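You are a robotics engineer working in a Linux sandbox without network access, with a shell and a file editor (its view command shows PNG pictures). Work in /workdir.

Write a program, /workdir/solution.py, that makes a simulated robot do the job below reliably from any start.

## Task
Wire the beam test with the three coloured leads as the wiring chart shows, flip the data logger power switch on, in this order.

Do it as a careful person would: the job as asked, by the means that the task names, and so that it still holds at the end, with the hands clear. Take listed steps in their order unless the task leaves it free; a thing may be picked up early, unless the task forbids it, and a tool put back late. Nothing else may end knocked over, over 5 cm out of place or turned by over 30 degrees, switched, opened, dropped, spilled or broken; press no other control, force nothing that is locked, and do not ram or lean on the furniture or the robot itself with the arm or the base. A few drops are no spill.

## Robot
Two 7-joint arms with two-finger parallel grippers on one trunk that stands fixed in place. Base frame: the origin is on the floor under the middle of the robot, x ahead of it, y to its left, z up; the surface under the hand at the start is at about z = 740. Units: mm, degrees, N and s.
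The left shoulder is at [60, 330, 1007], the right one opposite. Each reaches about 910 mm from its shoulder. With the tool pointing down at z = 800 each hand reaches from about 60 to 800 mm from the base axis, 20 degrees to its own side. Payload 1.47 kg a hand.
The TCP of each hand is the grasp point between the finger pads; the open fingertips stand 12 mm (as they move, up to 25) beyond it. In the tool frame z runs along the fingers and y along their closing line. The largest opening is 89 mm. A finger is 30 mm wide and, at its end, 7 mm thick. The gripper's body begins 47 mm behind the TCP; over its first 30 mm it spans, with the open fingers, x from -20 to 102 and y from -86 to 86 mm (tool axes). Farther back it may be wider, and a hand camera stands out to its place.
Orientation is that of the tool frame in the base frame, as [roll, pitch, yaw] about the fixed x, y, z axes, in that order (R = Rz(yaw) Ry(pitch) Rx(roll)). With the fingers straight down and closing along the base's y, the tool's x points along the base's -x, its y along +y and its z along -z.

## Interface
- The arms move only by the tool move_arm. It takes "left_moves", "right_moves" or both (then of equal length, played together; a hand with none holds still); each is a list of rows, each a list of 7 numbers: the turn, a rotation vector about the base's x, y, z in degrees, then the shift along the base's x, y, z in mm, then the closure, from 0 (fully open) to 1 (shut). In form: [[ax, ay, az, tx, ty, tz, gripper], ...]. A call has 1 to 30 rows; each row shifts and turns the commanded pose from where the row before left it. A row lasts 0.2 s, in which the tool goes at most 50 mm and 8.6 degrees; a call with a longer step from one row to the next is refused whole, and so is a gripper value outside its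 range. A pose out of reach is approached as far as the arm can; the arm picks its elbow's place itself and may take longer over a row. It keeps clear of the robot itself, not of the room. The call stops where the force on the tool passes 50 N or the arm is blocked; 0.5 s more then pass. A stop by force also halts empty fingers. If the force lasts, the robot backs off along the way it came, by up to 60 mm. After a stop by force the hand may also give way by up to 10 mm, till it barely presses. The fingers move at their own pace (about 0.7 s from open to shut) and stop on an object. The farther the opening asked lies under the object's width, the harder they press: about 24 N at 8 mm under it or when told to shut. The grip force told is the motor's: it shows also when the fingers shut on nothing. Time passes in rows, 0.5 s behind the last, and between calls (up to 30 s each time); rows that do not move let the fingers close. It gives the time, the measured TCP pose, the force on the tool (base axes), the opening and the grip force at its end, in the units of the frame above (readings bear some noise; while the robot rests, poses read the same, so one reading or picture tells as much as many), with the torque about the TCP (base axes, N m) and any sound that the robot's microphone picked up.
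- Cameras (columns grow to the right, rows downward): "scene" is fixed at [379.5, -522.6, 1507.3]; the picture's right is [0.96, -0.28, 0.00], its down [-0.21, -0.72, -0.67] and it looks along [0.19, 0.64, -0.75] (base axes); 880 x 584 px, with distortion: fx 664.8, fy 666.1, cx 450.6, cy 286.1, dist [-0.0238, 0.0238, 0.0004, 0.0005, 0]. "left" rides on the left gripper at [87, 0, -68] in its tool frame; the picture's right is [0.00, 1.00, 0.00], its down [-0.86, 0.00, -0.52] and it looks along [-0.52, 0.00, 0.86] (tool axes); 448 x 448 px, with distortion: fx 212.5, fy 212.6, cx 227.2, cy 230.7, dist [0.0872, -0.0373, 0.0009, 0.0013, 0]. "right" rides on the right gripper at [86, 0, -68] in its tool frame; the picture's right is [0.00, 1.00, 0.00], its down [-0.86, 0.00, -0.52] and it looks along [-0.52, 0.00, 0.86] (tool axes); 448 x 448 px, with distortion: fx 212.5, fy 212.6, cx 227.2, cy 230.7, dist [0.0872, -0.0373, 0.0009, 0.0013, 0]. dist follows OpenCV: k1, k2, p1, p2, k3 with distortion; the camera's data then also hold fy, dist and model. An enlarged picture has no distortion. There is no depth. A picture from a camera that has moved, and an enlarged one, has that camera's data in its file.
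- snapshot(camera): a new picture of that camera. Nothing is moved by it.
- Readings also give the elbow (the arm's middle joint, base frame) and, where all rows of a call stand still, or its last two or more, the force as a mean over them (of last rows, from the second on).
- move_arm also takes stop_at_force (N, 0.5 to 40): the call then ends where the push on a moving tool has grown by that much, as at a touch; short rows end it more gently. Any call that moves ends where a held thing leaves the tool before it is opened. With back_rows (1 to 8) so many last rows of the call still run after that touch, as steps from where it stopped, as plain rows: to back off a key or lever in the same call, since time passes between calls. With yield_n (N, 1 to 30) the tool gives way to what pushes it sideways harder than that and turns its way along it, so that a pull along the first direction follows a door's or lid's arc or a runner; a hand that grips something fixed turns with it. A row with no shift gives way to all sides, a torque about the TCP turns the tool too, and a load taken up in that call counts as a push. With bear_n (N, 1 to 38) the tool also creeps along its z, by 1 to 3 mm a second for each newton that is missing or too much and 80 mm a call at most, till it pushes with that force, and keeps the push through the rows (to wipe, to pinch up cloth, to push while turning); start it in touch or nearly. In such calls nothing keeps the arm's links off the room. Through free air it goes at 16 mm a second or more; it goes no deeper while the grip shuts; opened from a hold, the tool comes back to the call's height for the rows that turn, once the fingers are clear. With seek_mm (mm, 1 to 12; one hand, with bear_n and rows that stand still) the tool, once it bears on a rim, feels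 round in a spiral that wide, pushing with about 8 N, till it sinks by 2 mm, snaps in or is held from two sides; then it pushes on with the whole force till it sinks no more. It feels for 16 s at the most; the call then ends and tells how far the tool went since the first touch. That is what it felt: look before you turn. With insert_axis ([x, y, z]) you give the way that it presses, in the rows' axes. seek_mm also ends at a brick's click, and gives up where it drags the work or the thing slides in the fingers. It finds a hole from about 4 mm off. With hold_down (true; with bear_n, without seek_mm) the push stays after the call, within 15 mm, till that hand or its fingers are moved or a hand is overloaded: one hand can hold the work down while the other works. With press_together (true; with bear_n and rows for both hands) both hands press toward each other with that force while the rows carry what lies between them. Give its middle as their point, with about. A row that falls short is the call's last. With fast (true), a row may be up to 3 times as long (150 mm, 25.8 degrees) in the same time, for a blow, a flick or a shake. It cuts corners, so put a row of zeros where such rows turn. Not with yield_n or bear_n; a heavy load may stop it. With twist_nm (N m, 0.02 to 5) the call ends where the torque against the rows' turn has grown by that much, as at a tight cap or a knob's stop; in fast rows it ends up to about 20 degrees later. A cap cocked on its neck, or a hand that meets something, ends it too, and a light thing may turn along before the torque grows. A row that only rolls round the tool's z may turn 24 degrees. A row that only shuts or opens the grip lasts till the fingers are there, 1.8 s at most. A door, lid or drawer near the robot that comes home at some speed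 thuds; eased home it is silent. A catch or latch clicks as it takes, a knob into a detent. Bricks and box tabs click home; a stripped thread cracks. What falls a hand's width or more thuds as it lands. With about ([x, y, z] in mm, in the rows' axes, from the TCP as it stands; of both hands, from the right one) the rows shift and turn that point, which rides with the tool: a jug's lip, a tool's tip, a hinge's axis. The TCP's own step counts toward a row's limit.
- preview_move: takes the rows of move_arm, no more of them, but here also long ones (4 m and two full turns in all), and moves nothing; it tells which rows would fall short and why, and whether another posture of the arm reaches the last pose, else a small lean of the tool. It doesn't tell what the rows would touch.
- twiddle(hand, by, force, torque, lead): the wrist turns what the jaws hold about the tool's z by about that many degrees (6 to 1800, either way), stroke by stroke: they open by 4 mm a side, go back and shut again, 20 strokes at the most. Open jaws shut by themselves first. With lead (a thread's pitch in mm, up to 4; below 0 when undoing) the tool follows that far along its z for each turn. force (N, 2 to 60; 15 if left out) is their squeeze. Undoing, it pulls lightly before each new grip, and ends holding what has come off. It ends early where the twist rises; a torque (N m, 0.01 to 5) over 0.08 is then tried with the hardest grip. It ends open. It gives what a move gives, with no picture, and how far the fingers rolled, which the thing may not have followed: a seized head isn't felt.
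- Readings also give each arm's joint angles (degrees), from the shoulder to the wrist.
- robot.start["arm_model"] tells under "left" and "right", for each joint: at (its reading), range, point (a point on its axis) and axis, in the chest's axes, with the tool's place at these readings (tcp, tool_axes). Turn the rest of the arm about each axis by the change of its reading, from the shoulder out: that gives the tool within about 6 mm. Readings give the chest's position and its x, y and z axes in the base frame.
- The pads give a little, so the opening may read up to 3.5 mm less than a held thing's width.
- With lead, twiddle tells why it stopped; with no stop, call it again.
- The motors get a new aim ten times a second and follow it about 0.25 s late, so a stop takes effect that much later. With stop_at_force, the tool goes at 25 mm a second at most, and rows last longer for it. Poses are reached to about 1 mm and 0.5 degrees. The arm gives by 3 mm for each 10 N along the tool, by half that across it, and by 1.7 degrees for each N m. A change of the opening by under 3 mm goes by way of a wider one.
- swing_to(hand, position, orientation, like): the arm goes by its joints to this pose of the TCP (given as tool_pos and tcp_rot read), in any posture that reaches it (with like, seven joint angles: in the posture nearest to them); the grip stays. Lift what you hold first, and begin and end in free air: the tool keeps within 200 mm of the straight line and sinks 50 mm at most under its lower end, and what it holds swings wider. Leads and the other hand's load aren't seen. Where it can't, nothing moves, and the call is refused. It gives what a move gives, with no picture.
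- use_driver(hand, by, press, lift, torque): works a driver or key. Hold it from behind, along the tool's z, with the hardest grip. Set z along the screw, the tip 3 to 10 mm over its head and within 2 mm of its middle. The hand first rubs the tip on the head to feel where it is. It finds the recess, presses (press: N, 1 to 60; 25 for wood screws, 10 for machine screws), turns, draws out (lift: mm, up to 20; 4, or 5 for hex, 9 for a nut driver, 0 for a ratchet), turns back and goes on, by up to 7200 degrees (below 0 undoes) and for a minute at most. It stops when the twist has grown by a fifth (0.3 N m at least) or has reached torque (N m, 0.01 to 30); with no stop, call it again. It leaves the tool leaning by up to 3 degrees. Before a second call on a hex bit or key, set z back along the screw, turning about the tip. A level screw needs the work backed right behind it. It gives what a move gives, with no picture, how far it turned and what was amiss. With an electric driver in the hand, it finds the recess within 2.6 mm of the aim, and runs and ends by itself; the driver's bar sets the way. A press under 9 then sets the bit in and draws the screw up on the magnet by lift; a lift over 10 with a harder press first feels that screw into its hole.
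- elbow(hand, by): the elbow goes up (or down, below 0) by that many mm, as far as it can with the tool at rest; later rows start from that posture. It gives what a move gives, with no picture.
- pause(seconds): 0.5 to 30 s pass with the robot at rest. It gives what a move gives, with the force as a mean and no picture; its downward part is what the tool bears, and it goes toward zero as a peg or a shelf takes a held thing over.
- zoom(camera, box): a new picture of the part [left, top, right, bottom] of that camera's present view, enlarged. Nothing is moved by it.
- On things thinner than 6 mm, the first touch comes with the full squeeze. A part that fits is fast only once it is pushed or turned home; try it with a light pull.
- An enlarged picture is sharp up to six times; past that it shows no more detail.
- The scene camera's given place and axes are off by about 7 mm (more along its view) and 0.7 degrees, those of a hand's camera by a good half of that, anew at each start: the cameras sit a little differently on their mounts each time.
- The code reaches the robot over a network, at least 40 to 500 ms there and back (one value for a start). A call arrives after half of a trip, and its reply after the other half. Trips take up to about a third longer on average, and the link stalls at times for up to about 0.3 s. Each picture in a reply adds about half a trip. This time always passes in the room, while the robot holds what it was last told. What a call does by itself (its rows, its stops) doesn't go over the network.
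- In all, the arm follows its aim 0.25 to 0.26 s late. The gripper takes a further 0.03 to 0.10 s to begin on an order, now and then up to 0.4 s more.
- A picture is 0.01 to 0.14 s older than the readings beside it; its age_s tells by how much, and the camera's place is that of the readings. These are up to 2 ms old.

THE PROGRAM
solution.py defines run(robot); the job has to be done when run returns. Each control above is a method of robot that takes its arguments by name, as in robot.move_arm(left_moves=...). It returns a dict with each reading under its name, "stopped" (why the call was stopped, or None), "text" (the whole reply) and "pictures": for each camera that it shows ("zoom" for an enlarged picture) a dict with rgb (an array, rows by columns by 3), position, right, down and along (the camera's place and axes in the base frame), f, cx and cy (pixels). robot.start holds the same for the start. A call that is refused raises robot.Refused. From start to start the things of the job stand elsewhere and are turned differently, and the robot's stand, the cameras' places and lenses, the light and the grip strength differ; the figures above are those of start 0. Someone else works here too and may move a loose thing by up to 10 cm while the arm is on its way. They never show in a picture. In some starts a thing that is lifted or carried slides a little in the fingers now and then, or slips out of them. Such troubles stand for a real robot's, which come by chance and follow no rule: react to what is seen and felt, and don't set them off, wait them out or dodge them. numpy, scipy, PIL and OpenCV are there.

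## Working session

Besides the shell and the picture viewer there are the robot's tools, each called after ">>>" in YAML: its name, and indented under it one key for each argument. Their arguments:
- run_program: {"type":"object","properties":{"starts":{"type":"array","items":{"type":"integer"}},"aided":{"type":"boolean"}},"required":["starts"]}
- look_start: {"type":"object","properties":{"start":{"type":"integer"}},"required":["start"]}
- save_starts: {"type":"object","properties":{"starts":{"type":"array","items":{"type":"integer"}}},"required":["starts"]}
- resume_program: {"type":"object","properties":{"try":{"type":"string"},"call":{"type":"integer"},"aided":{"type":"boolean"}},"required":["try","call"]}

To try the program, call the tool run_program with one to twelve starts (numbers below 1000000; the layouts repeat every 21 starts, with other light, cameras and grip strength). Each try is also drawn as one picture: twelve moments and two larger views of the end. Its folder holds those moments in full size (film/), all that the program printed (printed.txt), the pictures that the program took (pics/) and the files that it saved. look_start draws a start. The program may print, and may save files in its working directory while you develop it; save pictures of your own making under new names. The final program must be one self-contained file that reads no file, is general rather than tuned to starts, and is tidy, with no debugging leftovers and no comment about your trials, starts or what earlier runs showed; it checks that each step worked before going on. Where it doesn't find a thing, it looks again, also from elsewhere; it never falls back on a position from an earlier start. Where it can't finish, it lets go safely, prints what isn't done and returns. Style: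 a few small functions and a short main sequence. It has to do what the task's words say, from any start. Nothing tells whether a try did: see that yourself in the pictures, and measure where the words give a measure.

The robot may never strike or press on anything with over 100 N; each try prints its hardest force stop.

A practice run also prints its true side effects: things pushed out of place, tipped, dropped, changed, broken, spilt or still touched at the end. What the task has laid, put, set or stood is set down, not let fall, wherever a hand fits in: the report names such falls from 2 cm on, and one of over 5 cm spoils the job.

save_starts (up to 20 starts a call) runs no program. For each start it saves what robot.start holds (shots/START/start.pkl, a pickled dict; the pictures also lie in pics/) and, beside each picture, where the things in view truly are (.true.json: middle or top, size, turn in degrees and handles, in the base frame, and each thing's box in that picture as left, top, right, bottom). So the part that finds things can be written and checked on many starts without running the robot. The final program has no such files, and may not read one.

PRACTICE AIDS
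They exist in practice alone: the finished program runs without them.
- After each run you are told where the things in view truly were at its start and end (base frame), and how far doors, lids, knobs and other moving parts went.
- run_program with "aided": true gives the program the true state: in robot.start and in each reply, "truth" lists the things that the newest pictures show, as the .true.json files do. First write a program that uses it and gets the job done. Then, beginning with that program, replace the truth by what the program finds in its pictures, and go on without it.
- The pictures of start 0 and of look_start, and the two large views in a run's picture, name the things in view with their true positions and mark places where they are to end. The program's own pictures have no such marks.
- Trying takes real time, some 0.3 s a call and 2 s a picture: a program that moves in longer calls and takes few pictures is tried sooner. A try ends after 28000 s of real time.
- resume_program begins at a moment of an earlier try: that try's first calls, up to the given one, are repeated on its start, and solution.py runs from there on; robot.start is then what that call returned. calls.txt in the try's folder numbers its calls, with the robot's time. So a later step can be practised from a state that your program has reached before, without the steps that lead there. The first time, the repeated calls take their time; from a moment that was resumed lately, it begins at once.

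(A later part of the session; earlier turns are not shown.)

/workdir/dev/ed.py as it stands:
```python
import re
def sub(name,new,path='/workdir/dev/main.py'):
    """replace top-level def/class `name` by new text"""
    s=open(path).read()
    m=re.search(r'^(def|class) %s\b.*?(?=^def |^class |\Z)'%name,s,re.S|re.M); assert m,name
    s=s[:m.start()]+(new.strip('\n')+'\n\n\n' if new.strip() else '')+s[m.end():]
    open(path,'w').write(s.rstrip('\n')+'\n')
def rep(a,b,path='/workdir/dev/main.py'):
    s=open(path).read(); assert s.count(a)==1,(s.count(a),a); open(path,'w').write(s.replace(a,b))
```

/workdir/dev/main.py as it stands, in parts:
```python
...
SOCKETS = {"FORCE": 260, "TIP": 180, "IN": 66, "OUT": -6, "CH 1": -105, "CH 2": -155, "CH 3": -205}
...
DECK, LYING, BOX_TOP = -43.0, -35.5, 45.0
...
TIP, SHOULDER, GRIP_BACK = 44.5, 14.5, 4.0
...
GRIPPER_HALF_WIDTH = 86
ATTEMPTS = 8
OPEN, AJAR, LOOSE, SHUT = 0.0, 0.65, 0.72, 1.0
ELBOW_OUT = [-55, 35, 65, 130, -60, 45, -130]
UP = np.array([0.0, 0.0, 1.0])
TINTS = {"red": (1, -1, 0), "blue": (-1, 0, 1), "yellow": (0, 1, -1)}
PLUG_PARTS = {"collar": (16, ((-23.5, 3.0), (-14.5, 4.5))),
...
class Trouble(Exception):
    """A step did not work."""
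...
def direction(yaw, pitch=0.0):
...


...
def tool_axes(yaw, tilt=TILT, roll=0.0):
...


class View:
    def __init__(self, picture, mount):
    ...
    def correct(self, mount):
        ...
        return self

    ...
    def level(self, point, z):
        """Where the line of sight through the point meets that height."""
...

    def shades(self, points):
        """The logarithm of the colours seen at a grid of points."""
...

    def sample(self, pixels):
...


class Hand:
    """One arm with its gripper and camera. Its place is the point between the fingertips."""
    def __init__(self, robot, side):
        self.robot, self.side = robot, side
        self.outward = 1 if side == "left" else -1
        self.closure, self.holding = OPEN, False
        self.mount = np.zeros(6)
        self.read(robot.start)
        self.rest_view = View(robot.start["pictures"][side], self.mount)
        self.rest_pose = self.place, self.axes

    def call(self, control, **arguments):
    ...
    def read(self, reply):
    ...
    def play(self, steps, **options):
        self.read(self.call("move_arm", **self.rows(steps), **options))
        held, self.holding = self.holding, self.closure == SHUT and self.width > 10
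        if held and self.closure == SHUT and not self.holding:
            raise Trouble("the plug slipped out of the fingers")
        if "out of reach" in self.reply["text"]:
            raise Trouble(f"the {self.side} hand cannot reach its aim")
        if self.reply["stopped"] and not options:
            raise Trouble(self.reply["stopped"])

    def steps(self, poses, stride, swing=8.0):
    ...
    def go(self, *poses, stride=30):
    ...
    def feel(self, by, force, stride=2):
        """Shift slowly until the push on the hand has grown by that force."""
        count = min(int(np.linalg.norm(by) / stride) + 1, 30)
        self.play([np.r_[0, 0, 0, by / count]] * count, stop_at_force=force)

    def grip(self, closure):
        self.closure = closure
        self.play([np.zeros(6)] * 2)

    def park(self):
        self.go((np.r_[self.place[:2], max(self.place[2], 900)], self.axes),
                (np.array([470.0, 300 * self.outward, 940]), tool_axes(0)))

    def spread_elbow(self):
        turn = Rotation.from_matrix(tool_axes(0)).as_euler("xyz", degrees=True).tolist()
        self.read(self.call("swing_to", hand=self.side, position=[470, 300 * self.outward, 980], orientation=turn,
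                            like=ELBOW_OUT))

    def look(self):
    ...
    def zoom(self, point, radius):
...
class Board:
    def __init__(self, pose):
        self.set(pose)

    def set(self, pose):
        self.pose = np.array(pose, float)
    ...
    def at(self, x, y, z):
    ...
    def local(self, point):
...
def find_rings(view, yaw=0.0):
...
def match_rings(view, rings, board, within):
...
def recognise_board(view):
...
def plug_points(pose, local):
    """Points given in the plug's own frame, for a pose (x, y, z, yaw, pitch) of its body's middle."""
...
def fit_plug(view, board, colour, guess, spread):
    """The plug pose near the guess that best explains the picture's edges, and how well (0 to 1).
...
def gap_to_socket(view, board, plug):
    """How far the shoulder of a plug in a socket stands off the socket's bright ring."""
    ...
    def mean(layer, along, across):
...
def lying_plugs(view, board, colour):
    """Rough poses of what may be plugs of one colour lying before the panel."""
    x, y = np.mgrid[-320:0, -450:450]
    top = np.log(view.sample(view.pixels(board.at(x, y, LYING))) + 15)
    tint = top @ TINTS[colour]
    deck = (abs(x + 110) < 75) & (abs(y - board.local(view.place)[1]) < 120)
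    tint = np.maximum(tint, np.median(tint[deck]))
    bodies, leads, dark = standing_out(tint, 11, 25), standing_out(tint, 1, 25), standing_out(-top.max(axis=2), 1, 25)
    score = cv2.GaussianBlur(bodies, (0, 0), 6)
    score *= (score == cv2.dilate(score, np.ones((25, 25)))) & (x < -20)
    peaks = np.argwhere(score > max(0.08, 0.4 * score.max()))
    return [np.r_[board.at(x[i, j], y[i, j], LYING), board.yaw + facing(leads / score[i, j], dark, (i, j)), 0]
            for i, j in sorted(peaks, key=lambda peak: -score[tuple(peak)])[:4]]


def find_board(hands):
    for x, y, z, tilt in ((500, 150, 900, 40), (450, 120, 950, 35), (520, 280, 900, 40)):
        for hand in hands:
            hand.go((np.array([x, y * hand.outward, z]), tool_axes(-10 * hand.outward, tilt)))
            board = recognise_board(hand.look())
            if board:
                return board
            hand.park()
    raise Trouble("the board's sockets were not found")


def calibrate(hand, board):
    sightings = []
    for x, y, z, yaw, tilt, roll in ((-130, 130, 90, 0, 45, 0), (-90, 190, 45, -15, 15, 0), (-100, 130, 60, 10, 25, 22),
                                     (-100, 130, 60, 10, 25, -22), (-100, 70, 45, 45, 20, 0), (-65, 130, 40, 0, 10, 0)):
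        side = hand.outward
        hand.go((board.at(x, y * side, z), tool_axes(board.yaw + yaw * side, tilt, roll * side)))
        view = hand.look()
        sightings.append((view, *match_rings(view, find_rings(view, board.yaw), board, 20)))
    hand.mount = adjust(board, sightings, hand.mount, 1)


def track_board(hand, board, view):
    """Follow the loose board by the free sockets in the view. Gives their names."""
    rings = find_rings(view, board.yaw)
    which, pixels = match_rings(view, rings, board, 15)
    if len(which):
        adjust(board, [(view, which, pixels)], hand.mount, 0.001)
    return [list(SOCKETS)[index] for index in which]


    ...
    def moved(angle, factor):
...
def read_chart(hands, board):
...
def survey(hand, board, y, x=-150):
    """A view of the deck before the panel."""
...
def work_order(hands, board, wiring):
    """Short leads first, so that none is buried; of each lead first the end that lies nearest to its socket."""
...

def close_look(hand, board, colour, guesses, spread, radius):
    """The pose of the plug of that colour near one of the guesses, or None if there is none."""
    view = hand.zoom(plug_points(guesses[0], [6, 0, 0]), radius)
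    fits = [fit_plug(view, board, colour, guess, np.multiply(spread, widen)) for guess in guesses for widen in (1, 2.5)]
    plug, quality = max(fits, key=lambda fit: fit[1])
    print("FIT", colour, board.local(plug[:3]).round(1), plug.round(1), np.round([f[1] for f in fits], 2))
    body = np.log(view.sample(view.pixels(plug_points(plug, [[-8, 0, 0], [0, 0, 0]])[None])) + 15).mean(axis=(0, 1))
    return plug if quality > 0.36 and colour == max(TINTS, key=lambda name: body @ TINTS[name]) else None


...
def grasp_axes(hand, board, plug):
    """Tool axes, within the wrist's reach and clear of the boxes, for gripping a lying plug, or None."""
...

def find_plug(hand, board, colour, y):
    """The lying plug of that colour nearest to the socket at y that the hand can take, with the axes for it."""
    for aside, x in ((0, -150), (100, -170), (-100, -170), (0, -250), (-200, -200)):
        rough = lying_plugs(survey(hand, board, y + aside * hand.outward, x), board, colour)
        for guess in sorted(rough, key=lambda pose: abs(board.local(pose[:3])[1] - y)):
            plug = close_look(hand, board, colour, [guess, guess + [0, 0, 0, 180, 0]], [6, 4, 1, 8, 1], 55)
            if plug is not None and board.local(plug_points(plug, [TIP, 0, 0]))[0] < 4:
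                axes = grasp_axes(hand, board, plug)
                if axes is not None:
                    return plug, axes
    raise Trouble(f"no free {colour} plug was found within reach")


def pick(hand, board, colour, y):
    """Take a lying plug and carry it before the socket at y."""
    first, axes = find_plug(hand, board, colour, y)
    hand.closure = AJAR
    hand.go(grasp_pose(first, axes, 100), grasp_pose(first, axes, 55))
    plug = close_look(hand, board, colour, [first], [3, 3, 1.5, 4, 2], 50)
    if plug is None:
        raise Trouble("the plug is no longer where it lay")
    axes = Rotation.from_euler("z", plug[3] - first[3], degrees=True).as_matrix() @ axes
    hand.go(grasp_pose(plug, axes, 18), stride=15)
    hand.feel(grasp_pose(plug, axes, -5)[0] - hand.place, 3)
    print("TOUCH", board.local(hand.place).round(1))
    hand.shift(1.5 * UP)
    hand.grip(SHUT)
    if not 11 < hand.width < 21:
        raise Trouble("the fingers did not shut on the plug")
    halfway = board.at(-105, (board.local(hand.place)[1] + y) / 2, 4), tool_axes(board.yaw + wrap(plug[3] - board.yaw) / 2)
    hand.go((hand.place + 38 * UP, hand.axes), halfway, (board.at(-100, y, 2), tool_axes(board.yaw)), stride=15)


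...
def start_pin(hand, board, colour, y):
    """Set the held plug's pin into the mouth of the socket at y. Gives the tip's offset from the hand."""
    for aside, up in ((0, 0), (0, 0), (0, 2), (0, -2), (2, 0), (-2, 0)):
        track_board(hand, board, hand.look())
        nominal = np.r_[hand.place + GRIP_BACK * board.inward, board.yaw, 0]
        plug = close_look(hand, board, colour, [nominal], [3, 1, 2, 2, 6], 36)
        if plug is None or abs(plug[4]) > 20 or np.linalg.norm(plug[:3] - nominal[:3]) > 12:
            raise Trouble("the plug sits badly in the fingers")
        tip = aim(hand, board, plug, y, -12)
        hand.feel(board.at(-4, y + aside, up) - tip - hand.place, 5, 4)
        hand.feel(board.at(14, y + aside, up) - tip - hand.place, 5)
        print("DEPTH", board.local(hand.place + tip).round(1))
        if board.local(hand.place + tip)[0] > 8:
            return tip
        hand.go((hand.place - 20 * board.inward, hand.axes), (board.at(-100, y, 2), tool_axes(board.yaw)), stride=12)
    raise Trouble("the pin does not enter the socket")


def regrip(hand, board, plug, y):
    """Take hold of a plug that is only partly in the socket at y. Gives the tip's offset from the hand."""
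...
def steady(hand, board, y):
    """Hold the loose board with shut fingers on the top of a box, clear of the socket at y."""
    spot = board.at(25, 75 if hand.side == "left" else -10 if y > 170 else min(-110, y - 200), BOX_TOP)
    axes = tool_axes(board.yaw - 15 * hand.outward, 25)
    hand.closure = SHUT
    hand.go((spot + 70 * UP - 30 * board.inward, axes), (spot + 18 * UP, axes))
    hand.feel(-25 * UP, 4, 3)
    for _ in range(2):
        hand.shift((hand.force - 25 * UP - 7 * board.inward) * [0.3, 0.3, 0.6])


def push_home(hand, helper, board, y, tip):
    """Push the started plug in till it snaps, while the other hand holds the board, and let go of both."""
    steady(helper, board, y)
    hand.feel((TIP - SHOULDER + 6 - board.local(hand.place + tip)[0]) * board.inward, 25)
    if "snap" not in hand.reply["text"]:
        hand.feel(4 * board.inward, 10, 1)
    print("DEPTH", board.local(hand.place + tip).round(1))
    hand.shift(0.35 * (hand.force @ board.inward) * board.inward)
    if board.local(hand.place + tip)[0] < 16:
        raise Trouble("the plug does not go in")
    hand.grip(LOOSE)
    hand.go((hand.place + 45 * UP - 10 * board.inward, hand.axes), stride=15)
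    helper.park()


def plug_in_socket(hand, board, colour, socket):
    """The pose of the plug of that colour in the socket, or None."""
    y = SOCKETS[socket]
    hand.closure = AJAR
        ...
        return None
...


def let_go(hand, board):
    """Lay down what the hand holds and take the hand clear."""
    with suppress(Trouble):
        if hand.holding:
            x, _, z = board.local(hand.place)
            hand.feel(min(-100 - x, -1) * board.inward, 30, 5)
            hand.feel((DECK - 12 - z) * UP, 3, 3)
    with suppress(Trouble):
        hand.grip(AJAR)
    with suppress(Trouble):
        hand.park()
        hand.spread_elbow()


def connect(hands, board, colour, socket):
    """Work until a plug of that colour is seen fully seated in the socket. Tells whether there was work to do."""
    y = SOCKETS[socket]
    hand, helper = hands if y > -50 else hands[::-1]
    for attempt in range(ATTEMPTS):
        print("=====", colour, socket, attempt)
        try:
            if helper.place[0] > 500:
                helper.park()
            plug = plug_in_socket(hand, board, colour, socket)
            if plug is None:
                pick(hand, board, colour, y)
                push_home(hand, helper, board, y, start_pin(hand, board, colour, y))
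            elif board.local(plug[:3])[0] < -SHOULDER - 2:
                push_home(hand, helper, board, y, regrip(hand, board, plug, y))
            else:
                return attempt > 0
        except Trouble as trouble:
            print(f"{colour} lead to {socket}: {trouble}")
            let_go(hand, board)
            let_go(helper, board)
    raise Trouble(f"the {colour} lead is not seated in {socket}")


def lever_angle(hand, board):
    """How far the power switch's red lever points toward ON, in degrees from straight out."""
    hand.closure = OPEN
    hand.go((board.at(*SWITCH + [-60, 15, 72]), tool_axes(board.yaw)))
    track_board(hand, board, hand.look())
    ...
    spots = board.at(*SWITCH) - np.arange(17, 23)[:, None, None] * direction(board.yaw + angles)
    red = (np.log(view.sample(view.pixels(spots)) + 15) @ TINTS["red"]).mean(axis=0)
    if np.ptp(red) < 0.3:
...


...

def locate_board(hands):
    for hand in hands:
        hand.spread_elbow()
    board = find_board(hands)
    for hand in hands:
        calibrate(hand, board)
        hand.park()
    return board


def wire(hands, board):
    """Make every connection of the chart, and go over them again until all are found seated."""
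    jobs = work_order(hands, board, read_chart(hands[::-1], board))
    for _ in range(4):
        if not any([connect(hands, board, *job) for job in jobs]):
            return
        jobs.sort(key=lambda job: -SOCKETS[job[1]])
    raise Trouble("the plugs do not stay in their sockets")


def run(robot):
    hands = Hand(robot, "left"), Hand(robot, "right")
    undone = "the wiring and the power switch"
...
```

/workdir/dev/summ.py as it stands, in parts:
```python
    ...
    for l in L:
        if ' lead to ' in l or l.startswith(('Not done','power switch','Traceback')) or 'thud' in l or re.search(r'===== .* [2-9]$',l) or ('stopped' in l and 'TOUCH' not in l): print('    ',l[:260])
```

```bash
cd /workdir/dev; cp main.py main_v2.py; python - <<'E'
from ed import *
rep('''        held, self.holding = self.holding, self.closure == SHUT and self.width > 10
        if held and self.closure == SHUT and not self.holding:
            raise''','''        if self.holding and self.width < 10:
            self.holding = False
            raise''')
rep('''        """Shift slowly until the push on the hand has grown by that force."""
        count = min(int(np.linalg.norm(by) / stride) + 1, 30)
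        self.play([np.r_[0, 0, 0, by / count]] * count, stop_at_force=force)
''','''        """Shift slowly, but stop once the push on the hand has grown by that force. Tells whether it has."""
        count = min(int(np.linalg.norm(by) / stride) + 1, 30)
        self.play([np.r_[0, 0, 0, by / count]] * count, stop_at_force=force)
        return bool(self.reply["stopped"])
''')
rep('''    def grip(self, closure):
        self.closure = closure
        self.play([np.zeros(6)] * 2)
''','''    def grip(self, closure):
        self.closure, self.holding = closure, False
        self.play([np.zeros(6)] * 2)

    def grip_plug(self):
        self.grip(SHUT)
        self.holding = 11 < self.width < 21
        if not self.holding:
            raise Trouble("the fingers did not shut on the plug")
''')
rep('''    def __init__(self, pose):
        self.set(pose)
''','''    def __init__(self, pose):
        self.wired = set()
        self.set(pose)
''')
sub('adjust','''
def sight_sockets(view, board):
    """The numbers and pixels of the free sockets in a view, also where the board has been moved."""
    rings = find_rings(view, board.yaw)
    shifts = [view.level(ring, board.pose[2]) - socket for ring in rings for socket in board.sockets]
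    matches = [match_rings(view, rings, Board(board.pose + np.r_[shift, 0]), 12)
               for shift in sorted([np.zeros(3)] + shifts, key=np.linalg.norm) if np.linalg.norm(shift) < 130]
    weights = np.array([1 if name in board.wired else 2 for name in SOCKETS])
    return max(matches, key=lambda match: weights[match[0]].sum())


def adjust(board, sightings, mount, spread):
    """Fit the board's pose and a camera's mount to sighted sockets. Gives both, and the pixel error left."""
    start = np.r_[board.pose, mount]

    def misses(change):
        x = start + change * spread
        sockets = Board(x[:4]).sockets
        seen = [(view.correct(x[4:]).pixels(sockets[which]) - pixels).ravel() for view, which, pixels in sightings]
        return np.r_[np.concatenate(seen) / 0.2, change]

    fit = least_squares(misses, least_squares(misses, np.zeros(10)).x, loss="soft_l1")
    x = start + fit.x * spread
    print("ADJUST", x.round(2), [len(s[1]) for s in sightings], "rms %.2f" % (0.2 * fit.fun[:-10].std()))
    return x[:4], x[4:], 0.2 * fit.fun[:-10].std()
''')
sub('calibrate','''
def calibrate(hand, board):
    """Find how the hand's camera sits on its mount from several views of the sockets. Tells whether they agree."""
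    sightings = []
    for x, y, z, yaw, tilt, roll in CALIBRATION_POSES:
        side = hand.outward
        hand.go((board.at(x, y * side, z), tool_axes(board.yaw + yaw * side, tilt, roll * side)))
        view = hand.look()
        sightings.append((view, *sight_sockets(view, board)))
        track_board(hand, board, view)
    hand.park()
    pose, mount, error = adjust(board, sightings, np.zeros(6), np.array([20, 20, 20, 3, 4, 4, 6, 0.4, 0.4, 0.4]))
    if error > 0.4 or sum(len(which) for _, which, _ in sightings) < 10:
        return False
    board.set(pose)
    hand.mount = mount
    return True
''')
rep("UP = np.array([0.0, 0.0, 1.0])\n","""CALIBRATION_POSES = ((-130, 130, 90, 0, 45, 0), (-90, 190, 45, -15, 15, 0), (-100, 130, 60, 10, 25, 22),
                     (-100, 130, 60, 10, 25, -22), (-100, 70, 45, 45, 20, 0), (-65, 130, 40, 0, 10, 0))
UP = np.array([0.0, 0.0, 1.0])
""")
sub('track_board','''
def track_board(hand, board, view):
    """Follow the loose board by the free sockets in the view. Gives their names."""
    which, pixels = sight_sockets(view, board)
    if len(which):
        board.set(adjust(board, [(view, which, pixels)], hand.mount, np.r_[50, 50, 0.1, 0.5, np.zeros(6)])[0])
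    return [list(SOCKETS)[index] for index in which]
''')
sub('close_look','''
def best_plug(view, board, colour, guesses, spread):
    """The pose of the plug of that colour near one of the guesses, or None if there is none."""
    fits = [fit_plug(view, board, colour, guess, np.multiply(spread, widen)) for guess in guesses for widen in (1, 2.5)]
    plug, quality = max(fits, key=lambda fit: fit[1])
    print("FIT", colour, board.local(plug[:3]).round(1), plug.round(1), np.round([f[1] for f in fits], 2))
    body = view.shades(plug_points(plug, [[-8, 0, 0], [0, 0, 0]])[None]).mean(axis=(0, 1))
    return plug if quality > 0.36 and colour == max(TINTS, key=lambda name: body @ TINTS[name]) else None
''')
rep("top = np.log(view.sample(view.pixels(board.at(x, y, LYING))) + 15)","top = view.shades(board.at(x, y, LYING))")
rep("(np.log(view.sample(view.pixels(spots)) + 15) @","(view.shades(spots) @")
sub('find_plug','''
def find_plug(hand, board, colour, y):
    """The lying plug of that colour nearest to the socket at y that the hand can take, with the axes for it."""
    for aside, x in ((0, -150), (100, -170), (-100, -170), (0, -250), (-200, -200)):
        rough = lying_plugs(survey(hand, board, y + aside * hand.outward, x), board, colour)
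        for guess in sorted(rough, key=lambda pose: abs(board.local(pose[:3])[1] - y)):
            view = hand.zoom(guess[:3], 58)
            guesses = [np.r_[view.level(guess[:3], guess[2] - lower), guess[3] + turn, 0]
                       for lower in (0, BOARD_THICKNESS) for turn in (0, 180)]
            plug = best_plug(view, board, colour, guesses, [6, 4, 1, 8, 2])
            if plug is not None and board.local(plug_points(plug, [TIP, 0, 0]))[0] < 6:
                axes = grasp_axes(hand, board, plug)
                if axes is not None:
                    return plug, axes
    raise Trouble(f"no free {colour} plug was found within reach")
''')
rep("close_look(hand, board, colour, [first], [3, 3, 1.5, 4, 2], 50)","best_plug(hand.zoom(first[:3], 52), board, colour, [first], [3, 3, 2, 4, 2])")
rep('''    hand.grip(SHUT)
    if not 11 < hand.width < 21:
        raise Trouble("the fingers did not shut on the plug")
''','''    hand.grip_plug()
''')
rep('''    hand.grip(SHUT)
    if not hand.holding:
        raise Trouble("the fingers did not shut on the plug")
    return aim''','''    hand.grip_plug()
    return aim''')
sub('aim','''
def aim(hand, board, plug, y, *depths):
    """Point the held plug into the socket at y and take its tip to these depths. Gives the tip's offset from the hand."""
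    turn = Rotation.from_rotvec(np.cross(direction(*plug[3:]), board.inward)).as_matrix()
    tip = turn @ (plug_points(plug, [TIP, 0, 0]) - hand.place)
    hand.go(*[(board.at(depth, y, 0) - tip, turn @ hand.axes) for depth in depths], stride=12)
    return tip
''')
rep("close_look(hand, board, colour, [nominal], [3, 1, 2, 2, 6], 36)","best_plug(hand.zoom(hand.place + 10 * board.inward, 36), board, colour, [nominal], [3, 1, 2, 2, 6])")
rep("aim(hand, board, plug, y, -12)","aim(hand, board, plug, y, -45, -12)")
rep('''    hand.feel(-25 * UP, 4, 3)
''','''    if not hand.feel(-22 * UP, 4, 3):
        raise Trouble("the box's top is not where it was")
''')
sub('push_home','''
def push_home(hand, helper, board, y, tip):
    """Push the started plug in while the other hand holds the board, and let go. Tells whether it snapped home."""
    steady(helper, board, y)
    hand.feel((TIP - SHOULDER + 6 - board.local(hand.place + tip)[0]) * board.inward, 25)
    if "snap" not in hand.reply["text"]:
        hand.feel(4 * board.inward, 10, 1)
    snapped = "snap" in hand.reply["text"]
    print("DEPTH", board.local(hand.place + tip).round(1))
    hand.shift(0.35 * (hand.force @ board.inward) * board.inward)
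    if board.local(hand.place + tip)[0] < 16:
        raise Trouble("the plug does not go in")
    hand.grip(LOOSE)
    hand.go((hand.place + 45 * UP - 10 * board.inward, hand.axes), stride=15)
    helper.park()
    return snapped
''')
sub('plug_in_socket','''
def inspect(hand, board, colour, socket):
    """The pose of the plug of that colour in the socket and how far it stands out, or None for both."""
    y = SOCKETS[socket]
    hand.closure = AJAR
    for _ in range(2):
        hand.go((board.at(-60, y, 60), tool_axes(board.yaw)))
        if socket in track_board(hand, board, hand.look()):
            return None, None
        view = hand.zoom(board.at(-10, y, 0), 42)
        guesses = [np.r_[board.at(-SHOULDER - gap, y, 0), board.yaw, 0] for gap in (0, 14)]
        plug = best_plug(view, board, colour, guesses, [4, 1, 0.5, 1.5, 2])
        if plug is not None:
            print("GAP", gap_to_socket(view, board, plug))
            return plug, gap_to_socket(view, board, plug)
        survey(hand, board, 0, -220)
    return None, None
''')
sub('let_go','''
def let_go(hand, board):
    """Lay down what the hand holds, unless it sticks in a socket, and take the hand clear."""
    with suppress(Trouble):
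        x, _, z = board.local(hand.place)
        if hand.closure == SHUT and hand.width > 2:
            if z < LYING + 10 or not hand.feel(min(-100 - x, -1) * board.inward, 7, 4):
                hand.feel((DECK - BOARD_THICKNESS - z) * UP, 3, 3)
    with suppress(Trouble):
        hand.grip(AJAR)
    with suppress(Trouble):
        hand.park()
        hand.spread_elbow()
''')
sub('connect','''
def connect(hands, board, colour, socket):
    """Work until a plug of that colour is seen fully seated in the socket. Tells whether it was so at the first look."""
    y = SOCKETS[socket]
    hand, helper = hands if y > -50 else hands[::-1]
    latched = True
    for attempt in range(ATTEMPTS):
        print("=====", colour, socket, attempt)
        try:
            helper.park()
            plug, gap = inspect(hand, board, colour, socket)
            if plug is None:
                board.wired.discard(socket)
                pick(hand, board, colour, y)
                latched = push_home(hand, helper, board, y, start_pin(hand, board, colour, y))
            elif gap > 3.5 or not latched:
                board.wired.discard(socket)
                push_home(hand, helper, board, y, regrip(hand, board, plug, y))
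                latched = True
            else:
                board.wired.add(socket)
                return attempt == 0
        except Trouble as trouble:
            print(f"{colour} lead to {socket}: {trouble}")
            let_go(hand, board)
            let_go(helper, board)
    return False
''')
rep('''        self.go((np.r_[self.place[:2], max(self.place[2], 900)], self.axes),
                (np.array([470.0, 300 * self.outward, 940]), tool_axes(0)))
''','''        if np.linalg.norm(self.place - self.home) > 30:
            self.go((np.r_[self.place[:2], max(self.place[2], self.home[2] - 40)], self.axes), (self.home, tool_axes(0)))
''')
rep('''        self.read(self.call("swing_to", hand=self.side, position=[470, 300 * self.outward, 980], orientation=turn,
                            like=ELBOW_OUT))''','''        place = (self.home + 40 * UP).tolist()
        self.read(self.call("swing_to", hand=self.side, position=place, orientation=turn, like=ELBOW_OUT))''')
rep('''        self.closure, self.holding = OPEN, False
''','''        self.home = np.array([470.0, 300 * self.outward, 940])
        self.closure, self.holding = OPEN, False
''')
sub('locate_board','''
def locate_board(hands):
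    for hand in hands:
        hand.spread_elbow()
    for _ in range(3):
        board = find_board(hands)
        if all(calibrate(hand, board) for hand in hands):
            return board
    raise Trouble("the views of the board's sockets do not agree")
''')
rep('''            board = recognise_board(hand.look())
            if board:
                return board
            hand.park()
''','''            board = recognise_board(hand.look())
            hand.park()
            if board:
                return board
''')
sub('wire','''
def wire(hands, board):
    """Make every connection of the chart, and go over them again until all are found seated."""
    jobs = work_order(hands, board, read_chart(hands[::-1], board))
    for _ in range(4):
        if all([connect(hands, board, *job) for job in jobs]):
            break
        jobs.sort(key=lambda job: -SOCKETS[job[1]])
    missing = [f"{colour} to {socket}" for colour, socket in jobs if socket not in board.wired]
    if missing:
        raise Trouble("these connections are missing: " + ", ".join(missing))
''')
rep("ATTEMPTS = 8","ATTEMPTS = 6")
E
cat > fault.py <<'E'

# ---------------------------------------------------------------- fault injection (development only)
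import zlib as _zlib
_RNG = [None]; _P = dict(slip=0.3, skew=0.4, board=0.04, plug=0.15, short=0.2)
def _chance(k): return _RNG[0].random() < _P[k]
_play = Hand.play
def _fplay(self, steps, **options):
    f = _sys._getframe(2).f_code.co_name
    if self.holding and f in ('pick', 'aim', 'start_pin') and _RNG[0].random() < _P['slip'] * (1 if f == 'pick' else 0.25):
        k = int(_RNG[0].integers(1, len(steps) + 1)); print('FAULT slip', f, k, len(steps))
        _play(self, steps[:k], **options); self.grip(0.72); self.grip(0.72)
        _play(self, [np.r_[0, 0, 0, 0, 0, 10.0]] * 3); self.grip(SHUT); self.holding = True
        return _play(self, [np.zeros(6)])
    if self.holding and f == 'push_home' and options.get('stop_at_force') == 25 and _chance('short'):
        print('FAULT short'); steps = steps[:2]
    return _play(self, steps, **options)
Hand.play = _fplay
_find_plug = find_plug; _SK = [0.0]
def find_plug(hand, board, colour, y):
    _SK[0] = 0.0
    plug, axes = _find_plug(hand, board, colour, y)
    if _chance('plug'):
        d = direction(_RNG[0].uniform(90, 270)) * _RNG[0].uniform(10, 60); plug[:3] += d; print('FAULT plug', d)
    elif _chance('skew'):
        t = _RNG[0].uniform(-8, 16); _SK[0] = _RNG[0].uniform(-7, 9); print('FAULT skew', t, _SK[0])
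        axes = axes @ Rotation.from_euler('y', -t, degrees=True).as_matrix()
    return plug, axes
_grasp_pose = grasp_pose
def grasp_pose(plug, axes, height=0):
    p, a = _grasp_pose(plug, axes, height)
    return (p + _SK[0] * direction(plug[3]) if _sys._getframe(1).f_code.co_name == 'pick' else p), a
def _wrap_move(name):
    old = globals()[name]
    def new(hand, board, *a):
        if _RNG[0].random() < _P['board'] * (6 if name == 'lever_angle' else 2):
            d = direction(_RNG[0].uniform(80, 280)) * _RNG[0].uniform(30, 100); board.set(board.pose + np.r_[d, 0]); print('FAULT board', name, d)
        return old(hand, board, *a)
    globals()[name] = new
for _n in ('inspect', 'pick', 'lever_angle'): _wrap_move(_n)
_run2 = run
def run(robot):
    _RNG[0] = np.random.default_rng(_zlib.crc32(robot.start['pictures']['left']['rgb'].tobytes()))
    _run2(robot)
E
sed -i "s/if ' lead to ' in l or/if ' lead to ' in l or l.startswith('FAULT') or/; s/re.search(r'===== .\* \[2-9\]\$',l)/re.search(r'===== .* [2-9]\$',l)/" summ.py
cat main.py dbg.py fault.py > ../solution.py; cd ..; python -c "import solution"; grep -n "close_look\|plug_in_socket" solution.py
```

```text
(no output)
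```

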